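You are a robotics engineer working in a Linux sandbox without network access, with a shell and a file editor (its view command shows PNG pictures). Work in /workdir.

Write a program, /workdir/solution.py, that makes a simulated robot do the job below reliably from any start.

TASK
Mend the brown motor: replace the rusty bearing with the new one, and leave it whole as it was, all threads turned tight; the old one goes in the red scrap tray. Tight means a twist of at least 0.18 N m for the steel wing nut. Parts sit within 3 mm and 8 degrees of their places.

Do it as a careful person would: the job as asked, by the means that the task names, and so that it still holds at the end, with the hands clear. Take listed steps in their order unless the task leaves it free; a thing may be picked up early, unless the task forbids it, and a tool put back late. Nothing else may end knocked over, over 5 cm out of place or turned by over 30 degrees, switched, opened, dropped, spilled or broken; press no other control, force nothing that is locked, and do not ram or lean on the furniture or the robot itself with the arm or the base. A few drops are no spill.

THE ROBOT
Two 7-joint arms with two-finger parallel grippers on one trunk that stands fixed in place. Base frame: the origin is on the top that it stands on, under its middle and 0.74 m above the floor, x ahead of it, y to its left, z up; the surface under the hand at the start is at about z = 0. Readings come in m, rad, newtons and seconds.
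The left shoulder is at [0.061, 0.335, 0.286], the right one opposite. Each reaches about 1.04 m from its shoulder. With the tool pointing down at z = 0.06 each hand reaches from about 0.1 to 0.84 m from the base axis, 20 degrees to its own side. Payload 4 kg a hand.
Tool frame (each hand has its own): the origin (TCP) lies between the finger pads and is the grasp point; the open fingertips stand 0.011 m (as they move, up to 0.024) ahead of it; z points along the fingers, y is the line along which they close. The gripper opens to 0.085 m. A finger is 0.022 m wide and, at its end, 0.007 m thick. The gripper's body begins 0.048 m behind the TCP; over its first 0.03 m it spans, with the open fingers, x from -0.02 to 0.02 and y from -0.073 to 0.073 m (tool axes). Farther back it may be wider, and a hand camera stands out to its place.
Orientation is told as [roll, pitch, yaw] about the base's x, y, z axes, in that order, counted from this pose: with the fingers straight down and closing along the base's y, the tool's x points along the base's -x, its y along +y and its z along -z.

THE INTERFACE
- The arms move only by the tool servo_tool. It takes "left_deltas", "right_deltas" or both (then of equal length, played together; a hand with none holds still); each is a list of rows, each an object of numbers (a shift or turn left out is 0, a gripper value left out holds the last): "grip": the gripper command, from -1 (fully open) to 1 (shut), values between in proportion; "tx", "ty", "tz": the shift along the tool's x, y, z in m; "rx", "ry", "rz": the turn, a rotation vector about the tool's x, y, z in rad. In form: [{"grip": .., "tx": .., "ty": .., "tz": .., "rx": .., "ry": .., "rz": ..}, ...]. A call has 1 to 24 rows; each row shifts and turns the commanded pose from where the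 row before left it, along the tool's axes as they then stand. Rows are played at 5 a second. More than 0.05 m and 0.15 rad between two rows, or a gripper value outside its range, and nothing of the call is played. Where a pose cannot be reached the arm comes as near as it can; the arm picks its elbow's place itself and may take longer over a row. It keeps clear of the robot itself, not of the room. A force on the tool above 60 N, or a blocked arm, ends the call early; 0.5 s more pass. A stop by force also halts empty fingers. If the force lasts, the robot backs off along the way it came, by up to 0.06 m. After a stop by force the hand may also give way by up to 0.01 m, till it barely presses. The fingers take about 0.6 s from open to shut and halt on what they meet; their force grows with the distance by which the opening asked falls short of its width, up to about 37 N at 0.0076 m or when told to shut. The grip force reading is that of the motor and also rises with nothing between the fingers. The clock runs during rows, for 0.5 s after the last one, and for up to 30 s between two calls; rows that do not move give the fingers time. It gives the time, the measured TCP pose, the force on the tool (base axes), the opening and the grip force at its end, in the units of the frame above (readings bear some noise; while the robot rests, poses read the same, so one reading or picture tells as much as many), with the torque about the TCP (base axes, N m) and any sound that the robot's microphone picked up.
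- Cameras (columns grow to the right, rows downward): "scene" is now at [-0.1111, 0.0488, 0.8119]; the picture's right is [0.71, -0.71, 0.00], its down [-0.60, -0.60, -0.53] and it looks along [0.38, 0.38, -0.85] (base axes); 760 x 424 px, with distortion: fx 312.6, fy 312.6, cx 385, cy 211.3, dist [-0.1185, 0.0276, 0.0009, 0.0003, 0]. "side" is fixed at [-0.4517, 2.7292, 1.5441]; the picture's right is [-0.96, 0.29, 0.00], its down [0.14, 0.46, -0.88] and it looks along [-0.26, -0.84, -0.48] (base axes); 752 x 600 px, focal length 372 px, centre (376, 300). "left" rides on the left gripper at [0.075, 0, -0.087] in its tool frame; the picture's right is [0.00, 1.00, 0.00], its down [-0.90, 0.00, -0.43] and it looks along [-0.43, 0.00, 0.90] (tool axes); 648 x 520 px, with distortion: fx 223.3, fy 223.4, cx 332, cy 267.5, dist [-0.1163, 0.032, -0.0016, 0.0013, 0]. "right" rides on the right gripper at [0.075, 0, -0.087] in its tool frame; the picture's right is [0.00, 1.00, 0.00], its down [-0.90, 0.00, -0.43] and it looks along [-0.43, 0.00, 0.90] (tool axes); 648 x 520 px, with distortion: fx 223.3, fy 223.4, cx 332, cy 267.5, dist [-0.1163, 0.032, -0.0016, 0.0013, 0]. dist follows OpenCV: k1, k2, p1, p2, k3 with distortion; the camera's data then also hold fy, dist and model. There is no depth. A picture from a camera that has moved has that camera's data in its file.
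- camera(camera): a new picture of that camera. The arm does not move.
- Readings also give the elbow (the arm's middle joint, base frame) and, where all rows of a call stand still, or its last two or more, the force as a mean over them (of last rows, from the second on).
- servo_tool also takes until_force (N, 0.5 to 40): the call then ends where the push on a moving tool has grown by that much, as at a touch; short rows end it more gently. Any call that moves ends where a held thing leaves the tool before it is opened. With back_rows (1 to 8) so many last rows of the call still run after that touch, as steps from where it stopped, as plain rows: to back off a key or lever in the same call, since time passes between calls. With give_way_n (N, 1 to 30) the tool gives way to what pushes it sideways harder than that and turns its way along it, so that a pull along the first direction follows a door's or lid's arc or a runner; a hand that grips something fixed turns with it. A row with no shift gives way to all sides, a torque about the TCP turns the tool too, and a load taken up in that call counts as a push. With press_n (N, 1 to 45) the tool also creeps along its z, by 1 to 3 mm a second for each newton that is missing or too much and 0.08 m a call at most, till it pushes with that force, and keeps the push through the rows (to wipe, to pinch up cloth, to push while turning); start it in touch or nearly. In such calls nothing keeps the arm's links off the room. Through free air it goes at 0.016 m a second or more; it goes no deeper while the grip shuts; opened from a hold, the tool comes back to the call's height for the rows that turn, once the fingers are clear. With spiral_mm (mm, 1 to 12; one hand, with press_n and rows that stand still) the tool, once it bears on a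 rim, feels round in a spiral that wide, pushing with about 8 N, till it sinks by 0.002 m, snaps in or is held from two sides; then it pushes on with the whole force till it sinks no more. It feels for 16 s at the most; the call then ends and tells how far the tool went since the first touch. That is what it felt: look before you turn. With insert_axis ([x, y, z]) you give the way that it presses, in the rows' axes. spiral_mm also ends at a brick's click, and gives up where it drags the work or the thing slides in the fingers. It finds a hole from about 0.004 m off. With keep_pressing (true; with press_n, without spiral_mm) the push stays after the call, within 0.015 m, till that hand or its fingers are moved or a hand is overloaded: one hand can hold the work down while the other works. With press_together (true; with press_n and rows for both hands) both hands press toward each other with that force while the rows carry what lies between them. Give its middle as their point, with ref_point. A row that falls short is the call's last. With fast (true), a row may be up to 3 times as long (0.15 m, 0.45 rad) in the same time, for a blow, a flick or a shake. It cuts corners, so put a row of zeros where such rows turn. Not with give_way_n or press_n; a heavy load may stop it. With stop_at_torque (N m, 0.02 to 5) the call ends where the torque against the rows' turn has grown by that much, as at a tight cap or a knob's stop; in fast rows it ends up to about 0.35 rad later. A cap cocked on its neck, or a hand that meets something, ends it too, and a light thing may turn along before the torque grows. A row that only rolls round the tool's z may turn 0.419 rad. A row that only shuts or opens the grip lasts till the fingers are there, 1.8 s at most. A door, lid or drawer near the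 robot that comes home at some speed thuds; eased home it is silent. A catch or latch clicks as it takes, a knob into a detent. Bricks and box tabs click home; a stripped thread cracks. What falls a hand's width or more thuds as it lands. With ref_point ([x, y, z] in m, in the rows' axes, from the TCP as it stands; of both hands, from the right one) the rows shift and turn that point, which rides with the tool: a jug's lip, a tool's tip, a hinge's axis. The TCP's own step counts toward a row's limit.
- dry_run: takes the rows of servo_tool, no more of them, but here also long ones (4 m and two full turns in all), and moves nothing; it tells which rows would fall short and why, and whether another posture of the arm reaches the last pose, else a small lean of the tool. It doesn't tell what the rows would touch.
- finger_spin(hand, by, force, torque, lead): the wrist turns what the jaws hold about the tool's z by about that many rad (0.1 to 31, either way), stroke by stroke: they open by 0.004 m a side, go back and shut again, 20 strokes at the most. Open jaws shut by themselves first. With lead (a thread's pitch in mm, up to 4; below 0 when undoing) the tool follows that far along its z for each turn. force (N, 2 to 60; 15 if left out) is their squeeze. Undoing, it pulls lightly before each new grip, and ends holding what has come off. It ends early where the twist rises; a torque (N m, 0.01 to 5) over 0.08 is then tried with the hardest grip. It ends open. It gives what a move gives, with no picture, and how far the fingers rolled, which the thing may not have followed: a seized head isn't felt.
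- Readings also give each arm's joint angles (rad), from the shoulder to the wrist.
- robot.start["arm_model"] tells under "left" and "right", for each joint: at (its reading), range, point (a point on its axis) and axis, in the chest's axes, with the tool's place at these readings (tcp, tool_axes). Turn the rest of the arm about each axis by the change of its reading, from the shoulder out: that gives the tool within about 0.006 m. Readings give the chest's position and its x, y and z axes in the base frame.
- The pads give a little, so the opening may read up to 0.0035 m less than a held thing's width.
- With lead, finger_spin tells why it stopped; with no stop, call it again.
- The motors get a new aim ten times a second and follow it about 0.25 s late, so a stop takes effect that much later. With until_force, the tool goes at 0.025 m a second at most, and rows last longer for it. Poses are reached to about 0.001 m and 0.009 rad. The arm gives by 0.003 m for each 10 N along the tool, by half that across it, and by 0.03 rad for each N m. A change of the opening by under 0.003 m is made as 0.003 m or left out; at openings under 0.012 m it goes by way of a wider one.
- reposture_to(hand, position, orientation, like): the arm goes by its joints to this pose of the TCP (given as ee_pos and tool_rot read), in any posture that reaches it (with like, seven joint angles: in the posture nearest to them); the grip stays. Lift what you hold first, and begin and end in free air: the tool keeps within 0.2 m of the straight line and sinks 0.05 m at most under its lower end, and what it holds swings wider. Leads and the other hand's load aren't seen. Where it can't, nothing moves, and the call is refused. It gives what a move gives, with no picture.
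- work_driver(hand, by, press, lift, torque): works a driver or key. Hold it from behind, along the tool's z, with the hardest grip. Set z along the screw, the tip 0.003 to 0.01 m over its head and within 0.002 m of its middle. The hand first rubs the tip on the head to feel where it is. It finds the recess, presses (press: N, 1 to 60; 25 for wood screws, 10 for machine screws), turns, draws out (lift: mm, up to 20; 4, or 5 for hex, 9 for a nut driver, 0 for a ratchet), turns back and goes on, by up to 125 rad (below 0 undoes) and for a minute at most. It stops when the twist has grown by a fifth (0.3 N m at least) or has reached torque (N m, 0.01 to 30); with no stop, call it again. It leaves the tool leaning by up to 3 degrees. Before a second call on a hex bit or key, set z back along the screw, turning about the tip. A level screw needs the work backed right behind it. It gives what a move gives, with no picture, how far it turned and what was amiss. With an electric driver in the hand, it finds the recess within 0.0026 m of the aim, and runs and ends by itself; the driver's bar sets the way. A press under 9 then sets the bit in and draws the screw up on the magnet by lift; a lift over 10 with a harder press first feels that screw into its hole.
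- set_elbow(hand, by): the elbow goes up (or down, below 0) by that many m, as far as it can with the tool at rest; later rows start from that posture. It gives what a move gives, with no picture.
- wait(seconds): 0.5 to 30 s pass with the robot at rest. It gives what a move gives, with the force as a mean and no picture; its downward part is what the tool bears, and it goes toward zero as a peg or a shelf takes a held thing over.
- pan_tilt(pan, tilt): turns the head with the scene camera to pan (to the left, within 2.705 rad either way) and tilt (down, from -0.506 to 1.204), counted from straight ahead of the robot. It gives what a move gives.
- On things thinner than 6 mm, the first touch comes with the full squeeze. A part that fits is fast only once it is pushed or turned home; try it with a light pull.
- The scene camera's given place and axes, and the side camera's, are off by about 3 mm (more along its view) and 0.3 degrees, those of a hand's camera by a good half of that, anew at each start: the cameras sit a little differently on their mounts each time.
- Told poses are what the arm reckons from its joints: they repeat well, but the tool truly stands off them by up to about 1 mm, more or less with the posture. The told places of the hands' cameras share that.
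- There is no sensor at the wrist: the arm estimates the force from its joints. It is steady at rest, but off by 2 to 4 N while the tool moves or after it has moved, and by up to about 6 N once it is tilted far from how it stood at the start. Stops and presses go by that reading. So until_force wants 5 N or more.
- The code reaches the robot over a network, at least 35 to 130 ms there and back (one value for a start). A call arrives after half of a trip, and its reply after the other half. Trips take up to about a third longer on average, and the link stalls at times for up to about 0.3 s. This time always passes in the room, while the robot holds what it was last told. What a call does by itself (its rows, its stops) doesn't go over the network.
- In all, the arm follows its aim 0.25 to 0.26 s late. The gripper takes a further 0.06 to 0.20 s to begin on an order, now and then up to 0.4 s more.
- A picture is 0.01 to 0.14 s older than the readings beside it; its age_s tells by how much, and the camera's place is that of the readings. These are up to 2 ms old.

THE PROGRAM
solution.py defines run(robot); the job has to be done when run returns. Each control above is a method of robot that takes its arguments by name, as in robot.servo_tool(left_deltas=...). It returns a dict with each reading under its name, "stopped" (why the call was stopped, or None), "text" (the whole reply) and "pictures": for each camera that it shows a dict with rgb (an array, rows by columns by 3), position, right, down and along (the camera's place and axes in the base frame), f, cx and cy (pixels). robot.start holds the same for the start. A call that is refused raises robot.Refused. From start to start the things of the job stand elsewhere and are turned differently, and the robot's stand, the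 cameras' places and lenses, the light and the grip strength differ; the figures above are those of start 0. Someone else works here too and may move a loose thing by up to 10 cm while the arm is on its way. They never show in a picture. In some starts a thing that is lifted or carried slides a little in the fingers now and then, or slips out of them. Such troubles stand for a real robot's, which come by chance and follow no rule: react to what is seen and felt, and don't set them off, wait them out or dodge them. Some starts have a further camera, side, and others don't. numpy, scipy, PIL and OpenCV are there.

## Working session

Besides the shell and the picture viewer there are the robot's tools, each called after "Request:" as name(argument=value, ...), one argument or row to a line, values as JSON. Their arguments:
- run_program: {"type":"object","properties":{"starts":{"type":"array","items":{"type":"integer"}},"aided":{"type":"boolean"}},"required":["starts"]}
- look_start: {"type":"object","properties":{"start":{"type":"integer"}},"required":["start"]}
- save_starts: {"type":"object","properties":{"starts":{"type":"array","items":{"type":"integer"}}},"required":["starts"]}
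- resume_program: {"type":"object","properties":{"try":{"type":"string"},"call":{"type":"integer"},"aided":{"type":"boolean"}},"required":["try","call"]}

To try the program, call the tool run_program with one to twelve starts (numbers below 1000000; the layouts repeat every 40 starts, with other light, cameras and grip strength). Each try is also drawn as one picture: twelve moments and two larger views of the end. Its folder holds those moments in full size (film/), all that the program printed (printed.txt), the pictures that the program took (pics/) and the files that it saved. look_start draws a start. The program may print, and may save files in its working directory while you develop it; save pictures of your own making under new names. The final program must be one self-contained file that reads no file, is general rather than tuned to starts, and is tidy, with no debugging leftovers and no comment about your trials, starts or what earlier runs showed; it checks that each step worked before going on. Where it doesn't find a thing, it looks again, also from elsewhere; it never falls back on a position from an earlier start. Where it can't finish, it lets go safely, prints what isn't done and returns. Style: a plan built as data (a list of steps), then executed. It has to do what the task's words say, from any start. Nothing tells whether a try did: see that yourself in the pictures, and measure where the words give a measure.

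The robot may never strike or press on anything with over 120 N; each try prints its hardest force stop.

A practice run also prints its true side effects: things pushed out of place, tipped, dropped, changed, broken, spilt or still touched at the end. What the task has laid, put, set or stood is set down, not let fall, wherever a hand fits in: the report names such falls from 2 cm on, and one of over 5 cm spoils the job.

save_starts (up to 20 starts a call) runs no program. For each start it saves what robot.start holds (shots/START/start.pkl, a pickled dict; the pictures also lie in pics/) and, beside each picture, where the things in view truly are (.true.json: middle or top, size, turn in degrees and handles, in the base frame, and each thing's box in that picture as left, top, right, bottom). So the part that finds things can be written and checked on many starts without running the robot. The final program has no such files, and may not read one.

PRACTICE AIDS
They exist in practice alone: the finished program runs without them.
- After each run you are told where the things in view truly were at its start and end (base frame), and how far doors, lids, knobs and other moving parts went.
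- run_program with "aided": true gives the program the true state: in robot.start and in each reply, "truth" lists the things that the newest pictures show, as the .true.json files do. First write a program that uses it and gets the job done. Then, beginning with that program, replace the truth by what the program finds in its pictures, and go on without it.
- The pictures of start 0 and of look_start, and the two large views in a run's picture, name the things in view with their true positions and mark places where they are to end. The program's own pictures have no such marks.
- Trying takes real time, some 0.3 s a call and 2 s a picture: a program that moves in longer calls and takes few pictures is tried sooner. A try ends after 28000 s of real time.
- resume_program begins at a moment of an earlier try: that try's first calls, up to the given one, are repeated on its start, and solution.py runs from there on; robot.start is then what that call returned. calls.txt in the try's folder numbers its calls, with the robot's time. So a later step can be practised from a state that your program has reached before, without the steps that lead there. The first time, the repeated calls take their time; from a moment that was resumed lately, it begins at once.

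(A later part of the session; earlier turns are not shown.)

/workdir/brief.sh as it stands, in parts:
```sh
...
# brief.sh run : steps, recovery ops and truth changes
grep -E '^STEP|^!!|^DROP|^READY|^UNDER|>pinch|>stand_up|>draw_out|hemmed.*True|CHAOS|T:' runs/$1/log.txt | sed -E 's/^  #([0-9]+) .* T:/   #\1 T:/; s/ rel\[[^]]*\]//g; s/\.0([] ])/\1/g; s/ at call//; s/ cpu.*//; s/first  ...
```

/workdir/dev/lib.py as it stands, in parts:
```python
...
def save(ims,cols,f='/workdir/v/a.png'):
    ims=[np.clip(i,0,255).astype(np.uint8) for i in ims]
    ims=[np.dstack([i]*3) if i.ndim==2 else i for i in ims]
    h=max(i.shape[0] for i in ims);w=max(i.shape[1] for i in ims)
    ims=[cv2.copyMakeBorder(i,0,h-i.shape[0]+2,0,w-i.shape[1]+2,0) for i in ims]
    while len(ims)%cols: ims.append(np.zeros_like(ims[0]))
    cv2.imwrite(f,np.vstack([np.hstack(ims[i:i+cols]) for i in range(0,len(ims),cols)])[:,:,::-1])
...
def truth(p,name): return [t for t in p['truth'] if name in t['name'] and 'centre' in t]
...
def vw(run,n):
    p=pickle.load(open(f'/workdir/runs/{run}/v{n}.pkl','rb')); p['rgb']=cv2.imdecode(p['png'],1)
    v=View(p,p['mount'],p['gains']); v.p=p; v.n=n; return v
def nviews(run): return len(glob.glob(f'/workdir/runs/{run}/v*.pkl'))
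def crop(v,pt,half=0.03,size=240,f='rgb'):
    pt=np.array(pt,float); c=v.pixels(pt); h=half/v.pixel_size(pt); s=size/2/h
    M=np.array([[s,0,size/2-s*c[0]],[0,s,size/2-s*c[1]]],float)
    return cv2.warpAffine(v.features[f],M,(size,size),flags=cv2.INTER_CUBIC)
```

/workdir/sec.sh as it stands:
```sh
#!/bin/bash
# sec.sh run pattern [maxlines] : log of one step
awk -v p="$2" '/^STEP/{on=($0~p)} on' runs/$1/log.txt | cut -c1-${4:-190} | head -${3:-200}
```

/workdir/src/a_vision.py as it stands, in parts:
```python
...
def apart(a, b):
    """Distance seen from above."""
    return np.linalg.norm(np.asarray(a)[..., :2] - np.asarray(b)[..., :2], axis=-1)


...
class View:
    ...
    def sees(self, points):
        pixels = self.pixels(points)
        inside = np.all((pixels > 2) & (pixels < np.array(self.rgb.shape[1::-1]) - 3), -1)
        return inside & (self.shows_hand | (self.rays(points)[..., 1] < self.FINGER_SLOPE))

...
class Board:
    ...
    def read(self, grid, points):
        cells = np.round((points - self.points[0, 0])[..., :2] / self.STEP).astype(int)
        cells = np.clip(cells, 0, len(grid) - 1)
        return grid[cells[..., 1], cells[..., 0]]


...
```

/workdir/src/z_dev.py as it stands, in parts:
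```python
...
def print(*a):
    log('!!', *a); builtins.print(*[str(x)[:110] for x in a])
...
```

Request:
run_program(
  starts=[1,2,6,9,13,17,18,21,22,24],
  aided=true,
)

```text
start 1: the program ran to its end; ended at 1001 s after 572 calls; force stops 0; side effects: wc worn was dropped, not set down; picture: runs/019_start1/film.png
truly, at the start (base frame, m): new bearing middle [0.424, 0.399, 0.015], turned -91.0 degrees; motor top cover middle [0.484, 0.555, 0.072], turned -135.0 degrees; cream canopy middle [0.484, 0.555, 0.108], turned -135.0 degrees; steel wing nut middle [0.546, 0.494, 0.06], turned -135.0 degrees; steel wing nut middle [0.507, 0.639, 0.06], turned -135.0 degrees; steel wing nut middle [0.401, 0.533, 0.06], turned -135.0 degrees; red scrap tray top [0.279, 0.416, 0.013], turned 13.0 degrees; ceiling fan motor middle [0.484, 0.555, 0.071], turned -135.0 degrees; red scrap tray middle [0.279, 0.416, 0.02], turned 13.0 degrees; ceiling fan job board middle [0.495, 0.544, 0.016], turned -135.0 degrees; blue work t-shirt middle [0.258, 0.078, 0.044], its own corners (two of the hem, then the upper outer ends) [[0.186, 0.139, 0.003], [0.278, 0.084, 0.002], [0.113, 0.047, 0.012], [0.252, 0.168, 0.001]], the middle of its top edge [0.313, -0.021, 0.004], 12% lying open; ceiling fan leaflet middle [0.73, 0.314, 0.133], turned -146.0 degrees; bright starting coil middle [0.152, -0.11, 0.034], turned -45.0 degrees
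truly, at the end (base frame, m): new bearing middle [0.425, 0.399, 0.015], turned -91.0 degrees; motor top cover middle [0.595, 0.741, 0.033], turned 178.0 degrees; cream canopy middle [0.371, 0.296, 0.021], turned -135.0 degrees; steel wing nut middle [0.645, 0.565, 0.018], turned 161.0 degrees; steel wing nut middle [0.38, 0.45, 0.018], turned 162.0 degrees; steel wing nut middle [0.508, 0.392, 0.018], turned 162.0 degrees; rusty bearing middle [0.395, 0.517, 0.027], turned 43.0 degrees; red scrap tray top [0.28, 0.416, 0.013], turned 13.0 degrees; ceiling fan motor middle [0.487, 0.555, 0.071], turned -134.0 degrees; ceiling fan job board middle [0.496, 0.544, 0.016], turned -135.0 degrees; blue work t-shirt middle [0.258, 0.078, 0.044], its own corners (two of the hem, then the upper outer ends) [[0.186, 0.139, 0.003], [0.278, 0.084, 0.002], [0.113, 0.047, 0.012], [0.252, 0.168, 0.001]], the middle of its top edge [0.313, -0.021, 0.004], 12% lying open; bright starting coil middle [0.152, -0.11, 0.034], turned -45.0 degrees
take the cover off: CHAOS: the held thing left the tool
freeing the hand: the cover slipped out
lay the rusty bearing in the red tray: CHAOS: the held thing left the tool
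freeing the hand: the rusty bearing slipped out
lay the rusty bearing in the red tray: the rusty bearing is not to be found
lay the rusty bearing in the red tray: the rusty bearing is not to be found
lay the rusty bearing in the red tray: the rusty bearing is not to be found
lay the rusty bearing in the red tray: the rusty bearing is not to be found
Not done: lay the rusty bearing in the red tray; fit the new bearing; put the cover back; set the first wing n

start 2: the program ran to its end; ended at 1335 s after 773 calls; force stops 0; side effects: none; picture: runs/019_start2/film.png
truly, at the start (base frame, m): new bearing middle [0.323, 0.518, 0.019], turned 135.0 degrees; motor top cover middle [0.484, 0.555, 0.072], turned -135.0 degrees; cream canopy middle [0.484, 0.555, 0.108], turned -135.0 degrees; steel wing nut middle [0.546, 0.494, 0.06], turned -135.0 degrees; steel wing nut middle [0.507, 0.639, 0.06], turned -135.0 degrees; steel wing nut middle [0.401, 0.533, 0.06], turned -135.0 degrees; red scrap tray top [0.226, 0.417, 0.013], turned -135.0 degrees; blue work t-shirt middle [0.258, 0.078, 0.044], its own corners (two of the hem, then the upper outer ends) [[0.186, 0.139, 0.003], [0.278, 0.084, 0.002], [0.113, 0.047, 0.012], [0.252, 0.168, 0.001]], the middle of its top edge [0.313, -0.021, 0.004], 12% lying open; ceiling fan motor middle [0.484, 0.555, 0.071], turned -135.0 degrees; ceiling fan job board middle [0.495, 0.544, 0.016], turned -135.0 degrees; red scrap tray middle [0.226, 0.417, 0.02], turned -135.0 degrees; bright starting coil middle [0.152, -0.11, 0.034], turned -45.0 degrees; dark running coil middle [0.103, -0.06, 0.034], turned -45.0 degrees; dark running coil middle [0.117, -0.145, 0.034], turned -45.0 degrees
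truly, at the end (base frame, m): motor top cover middle [0.481, 0.553, 0.072], turned -134.0 degrees; cream canopy middle [0.62, 0.66, 0.021], turned -132.0 degrees; steel wing nut middle [0.646, 0.571, 0.018], turned 178.0 degrees; steel wing nut middle [0.54, 0.71, 0.018], turned -173.0 degrees; rusty bearing middle [0.229, 0.424, 0.019], turned -118.0 degrees; red scrap tray top [0.226, 0.417, 0.013], turned -135.0 degrees; ceiling fan motor middle [0.481, 0.554, 0.071], turned -135.0 degrees; ceiling fan job board middle [0.494, 0.544, 0.016], turned -135.0 degrees; blue work t-shirt middle [0.258, 0.078, 0.044], its own corners (two of the hem, then the upper outer ends) [[0.186, 0.139, 0.003], [0.278, 0.084, 0.002], [0.113, 0.047, 0.012], [0.252, 0.168, 0.001]], the middle of its top edge [0.313, -0.021, 0.004], 12% lying open; ceiling fan leaflet middle [0.74, 0.324, 0.133], turned -146.0 degrees; bright starting coil middle [0.152, -0.11, 0.034], turned -45.0 degrees; dark running coil middle [0.103, -0.06, 0.034], turned -45.0 degrees; dark running coil middle [0.117, -0.145, 0.034], turned -45.0 degrees
take the canopy off: CHAOS: the held thing left the tool
freeing the hand: the canopy slipped out
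take the first wing nut off: CHAOS: the held thing left the tool
freeing the hand: the first wing nut slipped out
take the cover off: CHAOS: the held thing left the tool
freeing the hand: the cover slipped out
take the cover off: CHAOS: the held thing left the tool
freeing the hand: the cover slipped out
fit the new bearing: the fingers missed the new bearing
set the first wing nut on its stud: the fingers missed the first wing nut
set the first wing nut on its stud: the fingers missed the first wing nut
set the first wing nut on its stud: the fingers missed the first wing nut
set the first wing nut on its stud: the fingers missed the first wing nut
set the first wing nut on its stud: the first wing nut is not to be found
Not done: set the first wing nut on its stud; turn the first wing nut tight; set the second wing nut on its st

start 6: the program ran to its end; ended at 1043 s after 593 calls; force stops 0; side effects: none; picture: runs/019_start6/film.png
truly, at the start (base frame, m): new bearing middle [0.248, 0.53, 0.015], turned -78.0 degrees; motor top cover middle [0.484, 0.555, 0.072], turned -135.0 degrees; cream canopy middle [0.484, 0.555, 0.108], turned -135.0 degrees; steel wing nut middle [0.546, 0.494, 0.06], turned -135.0 degrees; steel wing nut middle [0.507, 0.639, 0.06], turned -135.0 degrees; steel wing nut middle [0.401, 0.533, 0.06], turned -135.0 degrees; red scrap tray top [0.226, 0.417, 0.013], turned -135.0 degrees; blue work t-shirt middle [0.258, 0.078, 0.044], its own corners (two of the hem, then the upper outer ends) [[0.186, 0.139, 0.003], [0.278, 0.084, 0.002], [0.113, 0.047, 0.012], [0.252, 0.168, 0.001]], the middle of its top edge [0.313, -0.021, 0.004], 12% lying open; ceiling fan motor middle [0.484, 0.555, 0.071],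 turned -135.0 degrees; ceiling fan job board middle [0.495, 0.544, 0.016], turned -135.0 degrees; bright starting coil middle [0.152, -0.11, 0.034], turned -45.0 degrees; red scrap tray middle [0.226, 0.417, 0.02], turned -135.0 degrees; dark running coil middle [0.103, -0.06, 0.034], turned -45.0 degrees; dark running coil middle [0.117, -0.145, 0.034], turned -45.0 degrees
truly, at the end (base frame, m): new bearing middle [0.248, 0.53, 0.015], turned -78.0 degrees; motor top cover middle [0.404, 0.349, 0.033], turned 105.0 degrees; cream canopy middle [0.627, 0.663, 0.021], turned -135.0 degrees; steel wing nut middle [0.624, 0.545, 0.018], turned 157.0 degrees; steel wing nut middle [0.547, 0.711, 0.018], turned 159.0 degrees; steel wing nut middle [0.359, 0.48, 0.018], turned -21.0 degrees; rusty bearing middle [0.486, 0.554, 0.131], turned -116.0 degrees; red scrap tray top [0.227, 0.417, 0.013], turned -135.0 degrees; ceiling fan motor middle [0.486, 0.555, 0.071], turned -135.0 degrees; ceiling fan job board middle [0.496, 0.544, 0.016], turned -135.0 degrees; ceiling fan leaflet middle [0.728, 0.371, 0.133], turned -135.0 degrees; blue work t-shirt middle [0.258, 0.078, 0.044], its own corners (two of the hem, then the upper outer ends) [[0.186, 0.139, 0.003], [0.278, 0.084, 0.002], [0.113, 0.047, 0.012], [0.252, 0.168, 0.001]], the middle of its top edge [0.313, -0.021, 0.004], 12% lying open; bright starting coil middle [0.152, -0.11, 0.034], turned -45.0 degrees; dark running coil middle [0.103, -0.06, 0.034], turned -45.0 degrees; dark running coil middle [0.117, -0.145, 0.034], turned -45.0 degrees
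take the third wing nut off: CHAOS: the held thing left the tool
freeing the hand: the third wing nut slipped out
take the cover off: CHAOS: the held thing left the tool
freeing the hand: the cover slipped out
take the cover off: CHAOS: the held thing left the tool
freeing the hand: the cover slipped out
lay the rusty bearing in the red tray: CHAOS: the held thing left the tool
freeing the hand: the rusty bearing slipped out
lay the rusty bearing in the red tray: the rusty bearing is not to be found
lay the rusty bearing in the red tray: the rusty bearing is not to be found
lay the rusty bearing in the red tray: the rusty bearing is not to be found
lay the rusty bearing in the red tray: the rusty bearing is not to be found
Not done: lay the rusty bearing in the red tray; fit the new bearing; put the cover back; set the first wing n

start 9: the program ran to its end; ended at 95 s after 67 calls; force stops 0; side effects: none; picture: runs/019_start9/film.png
truly, at the start (base frame, m): new bearing middle [0.265, 0.544, 0.015], turned 115.0 degrees; motor top cover middle [0.484, 0.555, 0.072], turned -135.0 degrees; cream canopy middle [0.484, 0.555, 0.108], turned -135.0 degrees; steel wing nut middle [0.546, 0.494, 0.06], turned -135.0 degrees; steel wing nut middle [0.507, 0.639, 0.06], turned -135.0 degrees; steel wing nut middle [0.401, 0.533, 0.06], turned -135.0 degrees; red scrap tray top [0.226, 0.417, 0.013], turned -135.0 degrees; blue work t-shirt middle [0.258, 0.079, 0.044], its own corners (two of the hem, then the upper outer ends) [[0.186, 0.139, 0.003], [0.278, 0.084, 0.002], [0.113, 0.047, 0.012], [0.251, 0.169, 0.001]], the middle of its top edge [0.313, -0.021, 0.004], 12% lying open; bright starting coil middle [0.152, -0.11, 0.034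], turned -45.0 degrees; dark running coil middle [0.103, -0.06, 0.034], turned -45.0 degrees; ceiling fan motor middle [0.484, 0.555, 0.071], turned -135.0 degrees; dark running coil middle [0.117, -0.145, 0.034], turned -45.0 degrees; ceiling fan job board middle [0.495, 0.544, 0.016], turned -135.0 degrees; bright starting coil middle [0.081, -0.18, 0.034], turned -45.0 degrees; red scrap tray middle [0.226, 0.417, 0.02], turned -135.0 degrees
truly, at the end (base frame, m): new bearing middle [0.265, 0.544, 0.015], turned 115.0 degrees; motor top cover middle [0.484, 0.555, 0.072], turned -135.0 degrees; cream canopy middle [0.595, 0.713, 0.021], turned 95.0 degrees; steel wing nut middle [0.546, 0.494, 0.06], turned -135.0 degrees; steel wing nut middle [0.507, 0.639, 0.06], turned -135.0 degrees; steel wing nut middle [0.401, 0.533, 0.06], turned -135.0 degrees; red scrap tray top [0.226, 0.417, 0.013], turned -135.0 degrees; ceiling fan motor middle [0.484, 0.555, 0.071], turned -135.0 degrees; ceiling fan job board middle [0.495, 0.544, 0.016], turned -135.0 degrees; blue work t-shirt middle [0.258, 0.079, 0.044], its own corners (two of the hem, then the upper outer ends) [[0.186, 0.139, 0.003], [0.278, 0.084, 0.002], [0.113, 0.047, 0.012], [0.251, 0.169, 0.001]], the middle of its top edge [0.313, -0.021, 0.004], 12% lying open; bright starting coil middle [0.152, -0.11, 0.034], turned -45.0 degrees; dark running coil middle [0.103, -0.06, 0.034], turned -45.0 degrees; dark running coil middle [0.117, -0.145, 0.034], turned -45.0 degrees; bright starting coil middle [0.067, -0.095, 0.034], turned -45.0 degrees; bright starting coil middle [0.081, -0.18, 0.034], turned -45.0 degrees; ceiling fan leaflet middle [0.719, 0.326, 0.133], turned -128.0 degrees
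take the canopy off: CHAOS: the held thing left the tool
freeing the hand: the canopy slipped out
tion.py", line 1115, in stand_up
    spot, yaw = self.tipping_place(part, pose.foot, own_yaw)
                ~~~~~~~~~~~~~~~~~~^^^^^^^^^^^^^^^^^^^^^^^^^^
  File "solution.py", line 1102, in tipping_place
    choices = [(self.tipping_room(room, foot, own_yaw) + 0.02, foot, own_yaw)] * (abs(own_yaw - self.home) < 1.8)
              ~~~~~~~~~~~~~~~~~~~~~~~~~~~~~~~~~~~~~~~~~~~~~~~~~~~~~~~~~~~~~~~~~^~~~~~~~~~~~~~~~~~~~~~~~~~~~~~~~~~
TypeError: can't multiply sequence by non-int of type 'numpy.bool'

start 13: the program ran to its end; ended at 1342 s after 675 calls; force stops 0; side effects: none; picture: runs/019_start13/film.png
truly, at the start (base frame, m): new bearing middle [0.369, 0.464, 0.015], turned -56.0 degrees; motor top cover middle [0.484, 0.555, 0.072], turned -135.0 degrees; cream canopy middle [0.484, 0.555, 0.108], turned -135.0 degrees; steel wing nut middle [0.546, 0.494, 0.06], turned -135.0 degrees; steel wing nut middle [0.507, 0.639, 0.06], turned -135.0 degrees; steel wing nut middle [0.401, 0.533, 0.06], turned -135.0 degrees; red scrap tray top [0.22, 0.443, 0.013], turned 58.0 degrees; blue work t-shirt middle [0.258, 0.078, 0.044], its own corners (two of the hem, then the upper outer ends) [[0.186, 0.139, 0.003], [0.278, 0.084, 0.002], [0.113, 0.047, 0.012], [0.252, 0.168, 0.001]], the middle of its top edge [0.313, -0.021, 0.004], 12% lying open; ceiling fan motor middle [0.484, 0.555, 0.071], turned -135.0 degrees; red scrap tray middle [0.22, 0.443, 0.02], turned 58.0 degrees; ceiling fan job board middle [0.495, 0.544, 0.016], turned -135.0 degrees; bright starting coil middle [0.152, -0.11, 0.034], turned -45.0 degrees; dark running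 coil middle [0.103, -0.06, 0.034], turned -45.0 degrees; dark running coil middle [0.117, -0.145, 0.034], turned -45.0 degrees
truly, at the end (base frame, m): new bearing middle [0.483, 0.554, 0.074], turned -61.0 degrees; motor top cover middle [0.483, 0.554, 0.072], turned -136.0 degrees; cream canopy middle [0.482, 0.553, 0.108], turned -142.0 degrees; steel wing nut middle [0.543, 0.492, 0.06], turned 174.0 degrees; steel wing nut middle [0.506, 0.637, 0.06], turned -175.0 degrees; steel wing nut middle [0.399, 0.533, 0.06], turned 179.0 degrees; rusty bearing middle [0.221, 0.445, 0.019], turned -137.0 degrees; red scrap tray top [0.22, 0.443, 0.013], turned 58.0 degrees; ceiling fan motor middle [0.483, 0.554, 0.071], turned -136.0 degrees; ceiling fan job board middle [0.495, 0.544, 0.016], turned -135.0 degrees; blue work t-shirt middle [0.258, 0.078, 0.044], its own corners (two of the hem, then the upper outer ends) [[0.186, 0.139, 0.003], [0.278, 0.084, 0.002], [0.113, 0.047, 0.012], [0.252, 0.168, 0.001]], the middle of its top edge [0.313, -0.021, 0.004], 12% lying open; red scrap tray middle [0.22, 0.443, 0.02], turned 58.0 degrees; ceiling fan leaflet middle [0.733, 0.301, 0.133], turned -142.0 degrees; bright starting coil middle [0.152, -0.11, 0.034], turned -45.0 degrees; dark running coil middle [0.103, -0.06, 0.034], turned -45.0 degrees; dark running coil middle [0.117, -0.145, 0.034], turned -45.0 degrees
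take the first wing nut off: CHAOS: the held thing left the tool
freeing the hand: the first wing nut slipped out
put the cover back: CHAOS: the held thing left the tool
freeing the hand: the cover slipped out
put the canopy back: CHAOS: the held thing left the tool
freeing the hand: the canopy slipped out
The motor is mended.

start 17: the program ran to its end; ended at 1274 s after 656 calls; force stops 0; side effects: none; picture: runs/019_start17/film.png
truly, at the start (base frame, m): new bearing middle [0.4, 0.423, 0.015], turned 132.0 degrees; motor top cover middle [0.484, 0.555, 0.072], turned -135.0 degrees; cream canopy middle [0.484, 0.555, 0.108], turned -135.0 degrees; steel wing nut middle [0.546, 0.494, 0.06], turned -135.0 degrees; steel wing nut middle [0.507, 0.639, 0.06], turned -135.0 degrees; steel wing nut middle [0.401, 0.533, 0.06], turned -135.0 degrees; red scrap tray top [0.226, 0.417, 0.013], turned -135.0 degrees; blue work t-shirt middle [0.258, 0.078, 0.044], its own corners (two of the hem, then the upper outer ends) [[0.186, 0.139, 0.003], [0.278, 0.084, 0.002], [0.113, 0.047, 0.012], [0.252, 0.168, 0.001]], the middle of its top edge [0.313, -0.021, 0.004], 12% lying open; ceiling fan motor middle [0.484, 0.555, 0.071], turned -135.0 degrees; red scrap tray middle [0.226, 0.417, 0.02], turned -135.0 degrees; ceiling fan job board middle [0.495, 0.544, 0.016], turned -135.0 degrees; bright starting coil middle [0.152, -0.11, 0.034], turned -45.0 degrees; dark running coil middle [0.103, -0.06, 0.034], turned -45.0 degrees
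truly, at the end (base frame, m): motor top cover middle [0.483, 0.555, 0.072], turned -136.0 degrees; cream canopy middle [0.484, 0.556, 0.108], turned -135.0 degrees; steel wing nut middle [0.544, 0.493, 0.06], turned -43.0 degrees; steel wing nut middle [0.506, 0.638, 0.06], turned 126.0 degrees; steel wing nut middle [0.4, 0.533, 0.06], turned 112.0 degrees; rusty bearing middle [0.23, 0.417, 0.019], turned -145.0 degrees; red scrap tray top [0.226, 0.417, 0.013], turned -135.0 degrees; ceiling fan motor middle [0.483, 0.555, 0.071], turned -136.0 degrees; ceiling fan job board middle [0.495, 0.544, 0.016], turned -135.0 degrees; blue work t-shirt middle [0.258, 0.078, 0.044], its own corners (two of the hem, then the upper outer ends) [[0.186, 0.139, 0.003], [0.278, 0.084, 0.002], [0.113, 0.047, 0.012], [0.252, 0.168, 0.001]], the middle of its top edge [0.313, -0.021, 0.004], 12% lying open; ceiling fan leaflet middle [0.759, 0.353, 0.133], turned -125.0 degrees; red scrap tray middle [0.226, 0.417, 0.02], turned -135.0 degrees; bright starting coil middle [0.152, -0.11, 0.034], turned -45.0 degrees; dark running coil middle [0.103, -0.06, 0.034], turned -45.0 degrees
take the cover off: CHAOS: the held thing left the tool
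freeing the hand: the cover slipped out
fit the new bearing: the fingers missed the new bearing
The motor is mended.

start 18: the program ran to its end; ended at 1309 s after 644 calls; force stops 0; side effects: none; picture: runs/019_start18/film.png
truly, at the start (base frame, m): new bearing middle [0.299, 0.559, 0.015], turned 43.0 degrees; motor top cover middle [0.484, 0.555, 0.072], turned -135.0 degrees; cream canopy middle [0.484, 0.555, 0.108], turned -135.0 degrees; steel wing nut middle [0.546, 0.494, 0.06], turned -135.0 degrees; steel wing nut middle [0.507, 0.639, 0.06], turned -135.0 degrees; steel wing nut middle [0.401, 0.533, 0.06], turned -135.0 degrees; red scrap tray top [0.226, 0.417, 0.013], turned -135.0 degrees; ceiling fan motor middle [0.484, 0.555, 0.071], turned -135.0 degrees; blue work t-shirt middle [0.258, 0.078, 0.044], its own corners (two of the hem, then the upper outer ends) [[0.186, 0.139, 0.003], [0.278, 0.084, 0.002], [0.113, 0.047, 0.012], [0.252, 0.168, 0.001]], the middle of its top edge [0.313, -0.021, 0.004], 12% lying open; red scrap tray middle [0.226, 0.417, 0.02], turned -135.0 degrees; ceiling fan job board middle [0.495, 0.544, 0.016], turned -135.0 degrees
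truly, at the end (base frame, m): motor top cover middle [0.483, 0.555, 0.072], turned -135.0 degrees; cream canopy middle [0.484, 0.555, 0.108], turned -140.0 degrees; steel wing nut middle [0.546, 0.494, 0.06], turned 153.0 degrees; steel wing nut middle [0.506, 0.638, 0.06], turned 129.0 degrees; steel wing nut middle [0.401, 0.532, 0.06], turned 132.0 degrees; rusty bearing middle [0.228, 0.416, 0.019], turned -119.0 degrees; red scrap tray top [0.227, 0.417, 0.013], turned -135.0 degrees; ceiling fan motor middle [0.484, 0.555, 0.071], turned -135.0 degrees; ceiling fan job board middle [0.495, 0.544, 0.016], turned -135.0 degrees; blue work t-shirt middle [0.258, 0.078, 0.044], its own corners (two of the hem, then the upper outer ends) [[0.186, 0.139, 0.003], [0.278, 0.084, 0.002], [0.113, 0.047, 0.012], [0.252, 0.168, 0.001]], the middle of its top edge [0.313, -0.021, 0.004], 12% lying open; red scrap tray middle [0.227, 0.417, 0.02], turned -135.0 degrees; ceiling fan leaflet middle [0.733, 0.31, 0.133], turned -133.0 degrees
take the cover off: CHAOS: the held thing left the tool
freeing the hand: the cover slipped out
fit the new bearing: CHAOS: the held thing left the tool
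freeing the hand: the new bearing slipped out
The motor is mended.

start 21: the program ran to its end; ended at 1428 s after 744 calls; force stops 0; side effects: none; picture: runs/019_start21/film.png
truly, at the start (base frame, m): new bearing middle [0.347, 0.467, 0.015], turned 122.0 degrees; motor top cover middle [0.484, 0.555, 0.072], turned -135.0 degrees; cream canopy middle [0.484, 0.555, 0.108], turned -135.0 degrees; steel wing nut middle [0.546, 0.494, 0.06], turned -135.0 degrees; steel wing nut middle [0.507, 0.639, 0.06], turned -135.0 degrees; steel wing nut middle [0.401, 0.533, 0.06], turned -135.0 degrees; red scrap tray top [0.226, 0.417, 0.013], turned -135.0 degrees; blue work t-shirt middle [0.258, 0.078, 0.044], its own corners (two of the hem, then the upper outer ends) [[0.186, 0.139, 0.003], [0.278, 0.084, 0.002], [0.113, 0.047, 0.012], [0.252, 0.168, 0.001]], the middle of its top edge [0.313, -0.021, 0.004], 12% lying open; ceiling fan motor middle [0.484, 0.555, 0.071], turned -135.0 degrees; red scrap tray middle [0.226, 0.417, 0.02], turned -135.0 degrees; ceiling fan job board middle [0.495, 0.544, 0.016], turned -135.0 degrees; bright starting coil middle [0.152, -0.11, 0.034], turned -45.0 degrees; dark running coil middle [0.103, -0.06, 0.034], turned -45.0 degrees
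truly, at the end (base frame, m): new bearing middle [0.482, 0.555, 0.074], turned 122.0 degrees; motor top cover middle [0.481, 0.555, 0.072], turned -136.0 degrees; cream canopy middle [0.482, 0.554, 0.108], turned -150.0 degrees; steel wing nut middle [0.542, 0.492, 0.06], turned -53.0 degrees; steel wing nut middle [0.506, 0.638, 0.06], turned -50.0 degrees; steel wing nut middle [0.398, 0.534, 0.06], turned -47.0 degrees; rusty bearing middle [0.228, 0.418, 0.019], turned -118.0 degrees; red scrap tray top [0.226, 0.417, 0.013], turned -135.0 degrees; ceiling fan motor middle [0.482, 0.555, 0.071], turned -136.0 degrees; ceiling fan job board middle [0.495, 0.544, 0.016], turned -135.0 degrees; blue work t-shirt middle [0.258, 0.078, 0.044], its own corners (two of the hem, then the upper outer ends) [[0.186, 0.139, 0.003], [0.278, 0.084, 0.002], [0.113, 0.047, 0.012], [0.252, 0.168, 0.001]], the middle of its top edge [0.313, -0.021, 0.004], 12% lying open; ceiling fan leaflet middle [0.682, 0.32, 0.133], turned -137.0 degrees; red scrap tray middle [0.226, 0.417, 0.02], turned -135.0 degrees; bright starting coil middle [0.152, -0.11, 0.034], turned -45.0 degrees; dark running coil middle [0.103, -0.06, 0.034], turned -45.0 degrees
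take the cover off: CHAOS: the held thing left the tool
freeing the hand: the cover slipped out
put the cover back: CHAOS: the held thing left the tool
freeing the hand: the cover slipped out
put the cover back: the fingers missed the cover
put the canopy back: CHAOS: the held thing left the tool
freeing the hand: the canopy slipped out
The motor is mended.

start 22: the program ran to its end; ended at 1160 s after 697 calls; force stops 0; side effects: none; picture: runs/019_start22/film.png
truly, at the start (base frame, m): new bearing middle [0.599, 0.467, 0.015], turned 162.0 degrees; motor top cover middle [0.484, 0.555, 0.072], turned -135.0 degrees; cream canopy middle [0.484, 0.555, 0.108], turned -135.0 degrees; steel wing nut middle [0.546, 0.494, 0.06], turned -135.0 degrees; steel wing nut middle [0.507, 0.639, 0.06], turned -135.0 degrees; steel wing nut middle [0.401, 0.533, 0.06], turned -135.0 degrees; red scrap tray top [0.231, 0.453, 0.013], turned -45.0 degrees; ceiling fan motor middle [0.484, 0.555, 0.071], turned -135.0 degrees; blue work t-shirt middle [0.258, 0.078, 0.044], its own corners (two of the hem, then the upper outer ends) [[0.186, 0.139, 0.003], [0.278, 0.084, 0.002], [0.113, 0.047, 0.012], [0.252, 0.168, 0.001]], the middle of its top edge [0.313, -0.021, 0.004], 12% lying open; red scrap tray middle [0.231, 0.453, 0.02], turned -45.0 degrees; ceiling fan job board middle [0.495, 0.544, 0.016], turned -135.0 degrees; bright starting coil middle [0.152, -0.11, 0.034], turned -45.0 degrees; dark running coil middle [0.103, -0.06, 0.034], turned -45.0 degrees
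truly, at the end (base frame, m): new bearing middle [0.485, 0.554, 0.074], turned 164.0 degrees; motor top cover middle [0.485, 0.554, 0.072], turned -135.0 degrees; cream canopy middle [0.627, 0.662, 0.021], turned -136.0 degrees; steel wing nut middle [0.53, 0.403, 0.018], turned 164.0 degrees; steel wing nut middle [0.517, 0.674, 0.015], turned 133.0 degrees; steel wing nut middle [0.651, 0.566, 0.018], turned 164.0 degrees; rusty bearing middle [0.239, 0.455, 0.019], turned -111.0 degrees; red scrap tray top [0.232, 0.453, 0.013], turned -45.0 degrees; ceiling fan motor middle [0.485, 0.554, 0.071], turned -135.0 degrees; ceiling fan job board middle [0.495, 0.544, 0.016], turned -135.0 degrees; red scrap tray middle [0.232, 0.453, 0.02], turned -45.0 degrees; blue work t-shirt middle [0.258, 0.078, 0.044], its own corners (two of the hem, then the upper outer ends) [[0.186, 0.139, 0.003], [0.278, 0.084, 0.002], [0.113, 0.047, 0.012], [0.252, 0.168, 0.001]], the middle of its top edge [0.313, -0.021, 0.004], 12% lying open; bright starting coil middle [0.152, -0.11, 0.034], turned -45.0 degrees; dark running coil middle [0.103, -0.06, 0.034], turned -45.0 degrees
take the first wing nut off: CHAOS: the held thing left the tool
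freeing the hand: the first wing nut slipped out
take the cover off: CHAOS: the held thing left the tool
freeing the hand: the cover slipped out
fit the new bearing: CHAOS: the held thing left the tool
freeing the hand: the new bearing slipped out
fit the new bearing: stopped in row 7 (left hand): the held thing left the tool; the commanded pose is now the
freeing the hand: the new bearing slipped out
put the cover back: CHAOS: the held thing left the tool
freeing the hand: the cover slipped out
set the first wing nut on its stud: stopped in row 5 (left hand): the held thing left the tool; the commanded 
freeing the hand: the first wing nut slipped out
tion.py", line 1115, in stand_up
    spot, yaw = self.tipping_place(part, pose.foot, own_yaw)
                ~~~~~~~~~~~~~~~~~~^^^^^^^^^^^^^^^^^^^^^^^^^^
  File "solution.py", line 1102, in tipping_place
    choices = [(self.tipping_room(room, foot, own_yaw) + 0.02, foot, own_yaw)] * (abs(own_yaw - self.home) < 1.8)
              ~~~~~~~~~~~~~~~~~~~~~~~~~~~~~~~~~~~~~~~~~~~~~~~~~~~~~~~~~~~~~~~~~^~~~~~~~~~~~~~~~~~~~~~~~~~~~~~~~~~
TypeError: can't multiply sequence by non-int of type 'numpy.bool'

start 24: the program ran to its end; ended at 1661 s after 1080 calls; force stops 0; side effects: none; picture: runs/019_start24/film.png
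truly, at the start (base frame, m): new bearing middle [0.347, 0.469, 0.015], turned -130.0 degrees; motor top cover middle [0.484, 0.555, 0.072], turned -135.0 degrees; cream canopy middle [0.484, 0.555, 0.108], turned -135.0 degrees; steel wing nut middle [0.546, 0.494, 0.06], turned -135.0 degrees; steel wing nut middle [0.507, 0.639, 0.06], turned -135.0 degrees; steel wing nut middle [0.401, 0.533, 0.06], turned -135.0 degrees; red scrap tray top [0.226, 0.417, 0.013], turned -135.0 degrees; ceiling fan motor middle [0.484, 0.555, 0.071], turned -135.0 degrees; blue work t-shirt middle [0.258, 0.078, 0.044], its own corners (two of the hem, then the upper outer ends) [[0.186, 0.139, 0.003], [0.278, 0.084, 0.002], [0.113, 0.047, 0.012], [0.252, 0.168, 0.001]], the middle of its top edge [0.313, -0.021, 0.004], 12% lying open; red scrap tray middle [0.226, 0.417, 0.02], turned -135.0 degrees; ceiling fan job board middle [0.495, 0.544, 0.016], turned -135.0 degrees; ceiling fan leaflet middle [0.689, 0.296, 0.133], turned -127.0 degrees; bright starting coil middle [0.152, -0.11, 0.034], turned -45.0 degrees; dark running coil middle [0.103, -0.06, 0.034], turned -45.0 degrees
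truly, at the end (base frame, m): new bearing middle [0.481, 0.554, 0.131], turned -131.0 degrees; motor top cover middle [0.397, 0.341, 0.033], turned 163.0 degrees; cream canopy middle [0.58, 0.759, 0.021], turned 155.0 degrees; steel wing nut middle [0.65, 0.653, 0.018], turned 164.0 degrees; steel wing nut middle [0.584, 0.675, 0.018], turned 164.0 degrees; steel wing nut middle [0.653, 0.578, 0.018], turned 164.0 degrees; rusty bearing middle [0.226, 0.417, 0.019], turned -118.0 degrees; red scrap tray top [0.226, 0.417, 0.013], turned -135.0 degrees; ceiling fan leaflet middle [0.689, 0.296, 0.133], turned -127.0 degrees; ceiling fan motor middle [0.482, 0.554, 0.071], turned -136.0 degrees; ceiling fan job board middle [0.494, 0.544, 0.016], turned -135.0 degrees; blue work t-shirt middle [0.258, 0.078, 0.044], its own corners (two of the hem, then the upper outer ends) [[0.186, 0.139, 0.003], [0.278, 0.084, 0.002], [0.113, 0.047, 0.012], [0.252, 0.168, 0.001]], the middle of its top edge [0.313, -0.021, 0.004], 12% lying open; bright starting coil middle [0.152, -0.11, 0.034], turned -45.0 degrees; dark running coil middle [0.103, -0.06, 0.034], turned -45.0 degrees
take the canopy off: CHAOS: the held thing left the tool
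freeing the hand: the canopy slipped out
take the canopy off: CHAOS: the held thing left the tool
freeing the hand: the canopy slipped out
take the cover off: CHAOS: the held thing left the tool
freeing the hand: the cover slipped out
fit the new bearing: CHAOS: the held thing left the tool
freeing the hand: the new bearing slipped out
fit the new bearing: the new bearing is not to be found
fit the new bearing: the new bearing is not to be found
fit the new bearing: the new bearing is not to be found
fit the new bearing: the new bearing is not to be found
Not done: fit the new bearing; put the cover back; set the first wing nut on its stud; turn the first wing nut
```

```bash
cd /workdir && for n in 1 2 6 9 13 17 18 21 22 24; do echo "=== $n"; grep -A3 CHAOS runs/019_start$n/log.txt | grep -E '^CHAOS|T:' | sed -E 's/^  #([0-9]+) .* T:/   #\1 T:/; s/ rel\[[^]]*\]//g; s/\.0([] ])/\1/g' | paste -sd' ' | sed 's/CHAOS/\n/g' | cut -c1-150; done;  ./sec.sh 019_start9 'take the canopy' 400 170 | awk '/CHAOS/{on=1} on' | grep -vE '^  #[0-9]+ [0-9]+s [0-9]+r  ' | head -30
```

```text
=== 1

 cover row 8 [575.3 705.9 129.7]    #221 T:motcov[553 671 61]t17y-135 
 rusty bearing row 8 [370.4 480 128.8]    #277 T:rusbea[395 517 27]t111y43
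=== 2

 canopy row 3 [562.4 615.7 140.5]    #47 T:crecan[548 602 69]t20y-126 
 first wing nut row 1 [531.8 689.1 88.8]    #123 T:stenut[489 641 15]t90y120 
 cover row 5 [435.2 438.8 159]    #257 T:motcov[440 452 67]t22y-136 
 cover row 0 [428.4 421.8 128.3]    #288 T:motcov[435 444 64]t19y160
=== 6

 third wing nut row 5 [643.2 558.3 54.7]    #201 T:stenut[624 545 18]t0y157 
 cover row 7 [431.6 417.6 127.9]    #238 T:motcov[438 437 59]t17y-136 
 cover row 2 [433.6 428 128.8]    #267 T:motcov[435 436 59]t16y171 
 rusty bearing row 2 [485 554.5 164.8]    #320 T:rusbea[486 554 131]t14y-116
=== 9

 canopy row 3 [547.4 631.2 140.9]    #47 T:crecan[595 713 21]t180y95
=== 13

 first wing nut row 2 [539.1 695.8 77]    #101 T:stenut[530 676 18]t0y-141 
 cover row 10 [458.5 502.3 193.3]    #340 T:motcov[432 446 64]t20y-134 
 canopy row 0 [483.6 554.3 168.1]    #662 T:crecan[482 553 108]t0y-142
=== 17

 cover row 5 [548.4 667.2 159.7]    #222 T:motcov[545 651 63]t19y-135
=== 18

 cover row 6 [437.5 433.9 142]    #220 T:motcov[439 436 59]t17y-136 
 new bearing row 13 [485.4 553.8 169.2]    #313 T:newbea[491 550 129]t56y49
=== 21

 cover row 0 [512.8 602.8 193.1]    #234 T:motcov[484 555 109]t14y-145 
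 cover row 4 [548.3 655.8 176.4]    #389 T:motcov[566 669 65]t20y-148 
 canopy row 0 [480.4 555.3 167.3]    #731 T:crecan[482 554 108]t0y-150
=== 22

 first wing nut row 7 [546.4 710.7 53.5]    #102 T:stenut[545 710 18]t0y161 
 cover row 5 [484.9 554.3 194.1]    #231 T:motcov[485 554 72]t0y-135 
 new bearing row 4 [527.7 522.1 165.2]    #339 T:newbea[551 508 62]t36y164 
 cover row 10 [467.5 520.9 191.4]    #576 T:motcov[443 481 91]t42y-141
=== 24

 canopy row 3 [547.4 631.1 140.9]    #47 T:crecan[547 651 32]t74y163 
 canopy row 6 [645.8 660.5 70.6]    #74 T:crecan[629 662 21]t0y153 
 cover row 4 [436.3 441.3 176.4]    #265 T:motcov[446 466 88]t39y-143 
 new bearing row 0 [480.4 553.7 165.2]    #368 T:newbea[481 554 131]t14y-131
CHAOS canopy row 3 [547.4 631.2 140.9]
!! take the canopy off: CHAOS: the held thing left the tool
 >recover 
  #49 72s 0r second=1.5 [547.4 631.2 141.0] r1,0,-3.091 F1,-1,0 M0.03 o44.9  
!! freeing the hand: the canopy slipped out
 >recover 
 >locate canopy
  #55 PIC v12
 =best_match (v12) . 0.0240 [547.3 629.2 262.7] 0.1200 0.0010 (0.0090 0.0484 0.0648 0.0960) -> P([478.3 548.2 64.8] t0.0@0 s0.38 h0)
  #58 PIC v13
  #61 PIC v14
 =best_match (v13 v14) . 0.0240 [478.3 548.2 64.8] 0.0250 0.0010 . -> P([469.3 552.2 33.0] t0.0@0 s0.22 h0)
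 =best_match (v13 v14) . 0.0240 [469.3 552.2 33.0] 0.0040 0.0004 [30.0 33.0 36.0] ([0.0 0.0 1000.0]) -> P([469.3 552.6 33.0] t0.0@0 s0.22 h0)
 =best_match (v13 v14) . 0.0240 [469.3 552.6 33.0] 0.0040 0.0004 . ([0.0 0.0 1000.0]) -> P([469.3 552.6 33.0] t0.0@0 s0.22 h0)
 =fit_edges (v13 v14) . P([469.3 552.6 33.0] t0.0@0 s0.22 h0) 5 -> P([468.8 550.6 34.2] t10.6@60 s0.29 h0)
 =best_match (v12) . 0.0240 [547.3 629.2 262.7] 0.1200 0.0010 (0.0090 0.0510) -> P([584.3 704.2 9.0] t0.0@0 s0.84 h0)
 =fit_shape v12 . [584.3 704.2 9.0] 0.0080 -> P([592.8 705.8 9.0] t0.0@0 s0.74 h7)
 =best_match (v12) . 0.0240 [547.3 629.2 262.7] 0.1200 0.0010 (0.0090 0.0510) -> P([453.3 527.2 51.0] t0.0@0 s0.61 h0)
 =fit_shape v12 . [453.3 527.2 51.0] 0.0080 -> P([440.8 531.6 67.3] t67.6@-71 s0.28 h289)
 =best_match (v12) . 0.0240 [547.3 629.2 262.7] 0.1200 0.0010 (0.0090 0.0510) -> P([451.3 566.2 51.0] t0.0@0 s0.46 h0)
 =fit_shape v12 . [451.3 566.2 51.0] 0.0080 -> P([450.3 577.4 67.3] t67.6@-135 s0.23 h225)
 =best_match (v12) . 0.0240 [547.3 629.2 262.7] 0.1200 0.0010 (0.0090 0.0510) -> P([493.3 639.2 9.0] t0.0@0 s0.43 h0)
 =fit_shape v12 . [493.3 639.2 9.0] 0.0080 -> P([486.6 626.7 25.3] t67.6@89 s0.32 h89)
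 =best_match (v12) . 0.0240 [547.3 629.2 262.7] 0.1200 0.0010 (0.0090 0.0510) -> P([605.3 722.2 9.0] t0.0@0 s0.37 h0)
 =fit_shape v12 . [605.3 722.2 9.0] 0.0080 -> P([596.5 713.8 33.0] t0.0@-7 s0.69 h-7)
  #64 PIC v15
 =fit_shape v15 . [592.8 705.8 9.0] 0.0200 -> P([595.5 711.7 33.0] t0.0@-7 s0.78 h-7)
  #67 PIC v16
 =fit_shape v16 . [595.5 711.7 9.0] 0.0200 -> P([595.5 711.7 33.0] t0.0@9 s0.78 h9)
 >stand_up canopy P([595.5 711.7 33.0] t0.0@9 s0.78 h9)
```

```bash
cd /workdir && ./sec.sh 019_start2 'set the first' 700 200 | grep -vE '^  #[0-9]+ [0-9]+s [0-9]+r  [^T]*$|best_match|>settle' | grep -vE 'fit_shape.*0.0080' | head -50; ./sec.sh 019_start2 'set the first' 700 200 | grep -A9 '>pinch' | head -22
```

```text
STEP set the first wing nut on its stud at call 488 cpu 124
  #491 PIC v74
 =fit_edges (v74) . P([479.8 553.9 48.0] t0.0@0 s0.78 h0) 2 -> P([479.7 553.5 48.0] t0.0@0 s0.99 h0)
  #494 PIC v75
 =fit_shape v75 . [501.1 637.2 51.0] 0.0060 -> P([498.7 640.2 51.0] t0.0@0 s0.18 h39)
 >locate first wing nut
  #497 PIC v76
  #500 PIC v77
  #503 PIC v78
 =fit_shape v78 . [529.1 611.8 9.0] 0.0200 -> P([513.8 623.5 18.8] t62.0@-156 s0.00 h204)
  #506 PIC v79
  #509 PIC v80
 =fit_shape v80 . [532.8 468.8 9.0] 0.0200 -> P([512.0 489.7 9.0] t0.0@0 s0.14 h86)
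  #512 PIC v81
 =fit_shape v81 . [421.6 504.1 9.0] 0.0200 -> P([447.6 526.1 18.8] t62.0@-174 s0.19 h186)
  #515 PIC v82
  #518 PIC v83
  #521 PIC v84
  #524 PIC v85
 =fit_shape v85 . [396.7 507.1 9.0] 0.0200 -> P([395.1 510.5 18.8] t62.0@26 s0.21 h26)
  #527 PIC v86
  #530 PIC v87
  #533 PIC v88
 =fit_shape v88 . [484.9 641.8 9.0] 0.0200 -> P([484.6 646.2 9.0] t0.0@0 s0.52 h161)
 =fit_shape v88 . [484.6 646.2 9.0] 0.0200 -> P([484.6 646.1 9.0] t0.0@0 s0.52 h161)
 >draw_out first wing nut P([484.6 646.1 9.0] t0.0@0 s0.52 h161)
 >pinch first wing nut P([484.6 646.1 9.0] t0.0@0 s0.52 h161) -1.6246 0.3500
  #537 980s 14r until_=8 [485.4 660.9 68.4] r-3,-346,-1.625 F0,0,1 M0.05 o42.9 TOUCH 
!! set the first wing nut on its stud: the fingers missed the first wing nut
 >recover 
  #547 PIC v89
 =fit_edges (v89) . P([479.7 553.5 48.0] t0.0@0 s0.78 h0) 2 -> P([480.1 553.1 48.0] t0.0@0 s0.99 h0)
  #550 PIC v90
 =fit_shape v90 . [501.5 636.8 51.0] 0.0060 -> P([499.0 640.4 51.0] t0.0@0 s0.19 h44)
 >locate first wing nut
  #553 PIC v91
  #556 PIC v92
  #559 PIC v93
 =fit_shape v93 . [529.3 612.8 9.0] 0.0200 -> P([510.0 619.8 9.0] t0.0@0 s0.00 h60)
  #562 PIC v94
  #565 PIC v95
 =fit_shape v95 . [532.5 468.4 9.0] 0.0200 -> P([511.1 488.6 9.0] t0.0@0 s0.13 h86)
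  #568 PIC v96
 =fit_shape v96 . [421.7 503.3 9.0] 0.0200 -> P([404.2 504.0 9.0] t0.0@0 s0.16 h34)
  #571 PIC v97
  #574 PIC v98
  #577 PIC v99
  #580 PIC v100
 =fit_shape v100 . [397.4 507.1 9.0] 0.0200 -> P([403.7 507.4 9.0] t0.0@0 s0.20 h30)
  #583 PIC v101
 >pinch first wing nut P([484.6 646.1 9.0] t0.0@0 s0.52 h161) -1.6246 0.3500
  #534 973s 1r  [416.4 736.3 175.5] r-2,-2,-3.075 F-1,-2,0 M0.09 o42.9  
  #535 975s 5r  [416.7 736.6 175.6] r-5,3,-1.625 F0,0,2 M0.05 o42.9  
  #536 977s 8r  [485.9 669.9 93.4] r-3,-344,-1.623 F1,-1,1 M0.02 o42.9  
 >settle [485.9 669.8 93.0] .
  #537 980s 14r until_=8 [485.4 660.9 68.4] r-3,-346,-1.625 F0,0,1 M0.05 o42.9 TOUCH 
  #538 981s 1r  [485.0 662.4 70.6] r-2,-342,-1.625 F-2,2,5 M0.16 o0.0  
  #539 983s 1r  [484.9 662.3 70.5] r-4,-346,-1.625 F-1,0,-0 M0.15 o42.9  
  #540 984s 2r  [486.0 668.7 91.8] r-3,-344,-1.625 F2,0,-0 M-0.06 o42.9  
!! set the first wing nut on its stud: the fingers missed the first wing nut
--
 >pinch first wing nut P([484.5 646.0 9.0] t0.0@0 s0.53 h161) -1.6185 0.3500
  #590 1061s 1r  [416.6 738.1 175.5] r-3,-4,-3.077 F-0,-1,1 M0.07 o42.9  
  #591 1063s 5r  [416.6 738.0 176.0] r-2,4,-1.620 F-1,-1,1 M0.14 o42.9  
  #592 1065s 8r  [484.9 669.5 92.8] r-5,-346,-1.616 F-1,-1,2 M0.04 o42.9  
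 >settle [485.7 669.7 93.0] .
  #593 1067s 14r until_=8 [484.3 661.1 68.0] r-3,-346,-1.616 F1,-1,3 M0.02 o42.9 TOUCH 
  #594 1068s 1r  [485.9 662.0 70.6] r-2,-342,-1.618 F0,1,4 M0.11 o0.0  
  #595 1070s 1r  [485.8 661.9 70.5] r-2,-342,-1.618 F-1,-1,0 M0.10 o42.9  
  #596 1071s 2r  [485.0 669.1 90.1] r-7,-348,-1.616 F-0,-1,0 M0.04 o42.9  
!! set the first wing nut on its stud: the fingers missed the first wing nut
--
```

```bash
cd /workdir && cat > /tmp/a.py <<'E'
exec(open('/workdir/dev/lib.py').read())
ims=[]
r='019_start2'
for i in (76,87,88):
    v=vw(r,i); ims.append(crop(v,[0.489,0.641,0.015],0.06,380))
print([t for t in truth(v.p,'nut')])
r='019_start1'
n=nviews(r)
seen=[]
for i in range(n-40,n+1):
    v=vw(r,i)
    c=np.array([0.395,0.517,0.027])
    if v.sees(c) and apart(v.place,[0.487,0.555])>0.12 and apart(v.place,c)<0.2 and all(np.linalg.norm(v.place-s)>0.03 for s in seen):
        seen.append(v.place); ims.append(crop(v,c,0.06,380)); print(i,v.place)
save(ims[:8],4)
E
python3 /tmp/a.py; grep -E 'T:.*stenut' runs/019_start2/log.txt | sed -E 's/^  #([0-9]+) .* T:/   #\1 T:/' | cut -c1-100 | head; ./sec.sh 019_start2 'take the first' 700 200 | awk '/CHAOS/{on=1} on' | grep -E 'fit_shape.*0.0200|locate'
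```

```text
[{'name': 'steel wing nut', 'centre': [0.646, 0.571, 0.018], 'size': [0.029, 0.013, 0.018], 'yaw': 178.0, 'tilt': 0, 'foot_top_z': [0.009, 0.027]}, {'name': 'steel wing nut', 'centre': [0.489, 0.641, 0.015], 'size': [0.029, 0.013, 0.018], 'yaw': 120.0, 'tilt': 90, 'foot_top_z': [0.004, 0.026]}, {'name': 'steel wing nut', 'centre': [0.54, 0.71, 0.018], 'size': [0.029, 0.013, 0.018], 'yaw': -173.0, 'tilt': 0, 'foot_top_z': [0.009, 0.027]}]
90 [0.29 0.53 0.26]
91 [0.31 0.47 0.26]
92 [0.38 0.48 0.26]
93 [0.46 0.36 0.26]
94 [0.33 0.38 0.26]
95 [0.4  0.39 0.26]
96 [0.4  0.64 0.26]
104 [0.28 0.41 0.29]
108 [0.38 0.43 0.36]
   #123 T:stenut[489.0 641.0 15.0]t90y120 rel[-42.8 -48.1 -73.8]
 >locate first wing nut
 =fit_shape v21 . [485.0 650.8 9.0] 0.0200 -> P([485.1 646.4 9.0] t0.0@0 s0.53 h162)
 =fit_shape v21 . [485.1 646.4 9.0] 0.0200 -> P([485.1 646.5 9.0] t0.0@0 s0.53 h161)
```

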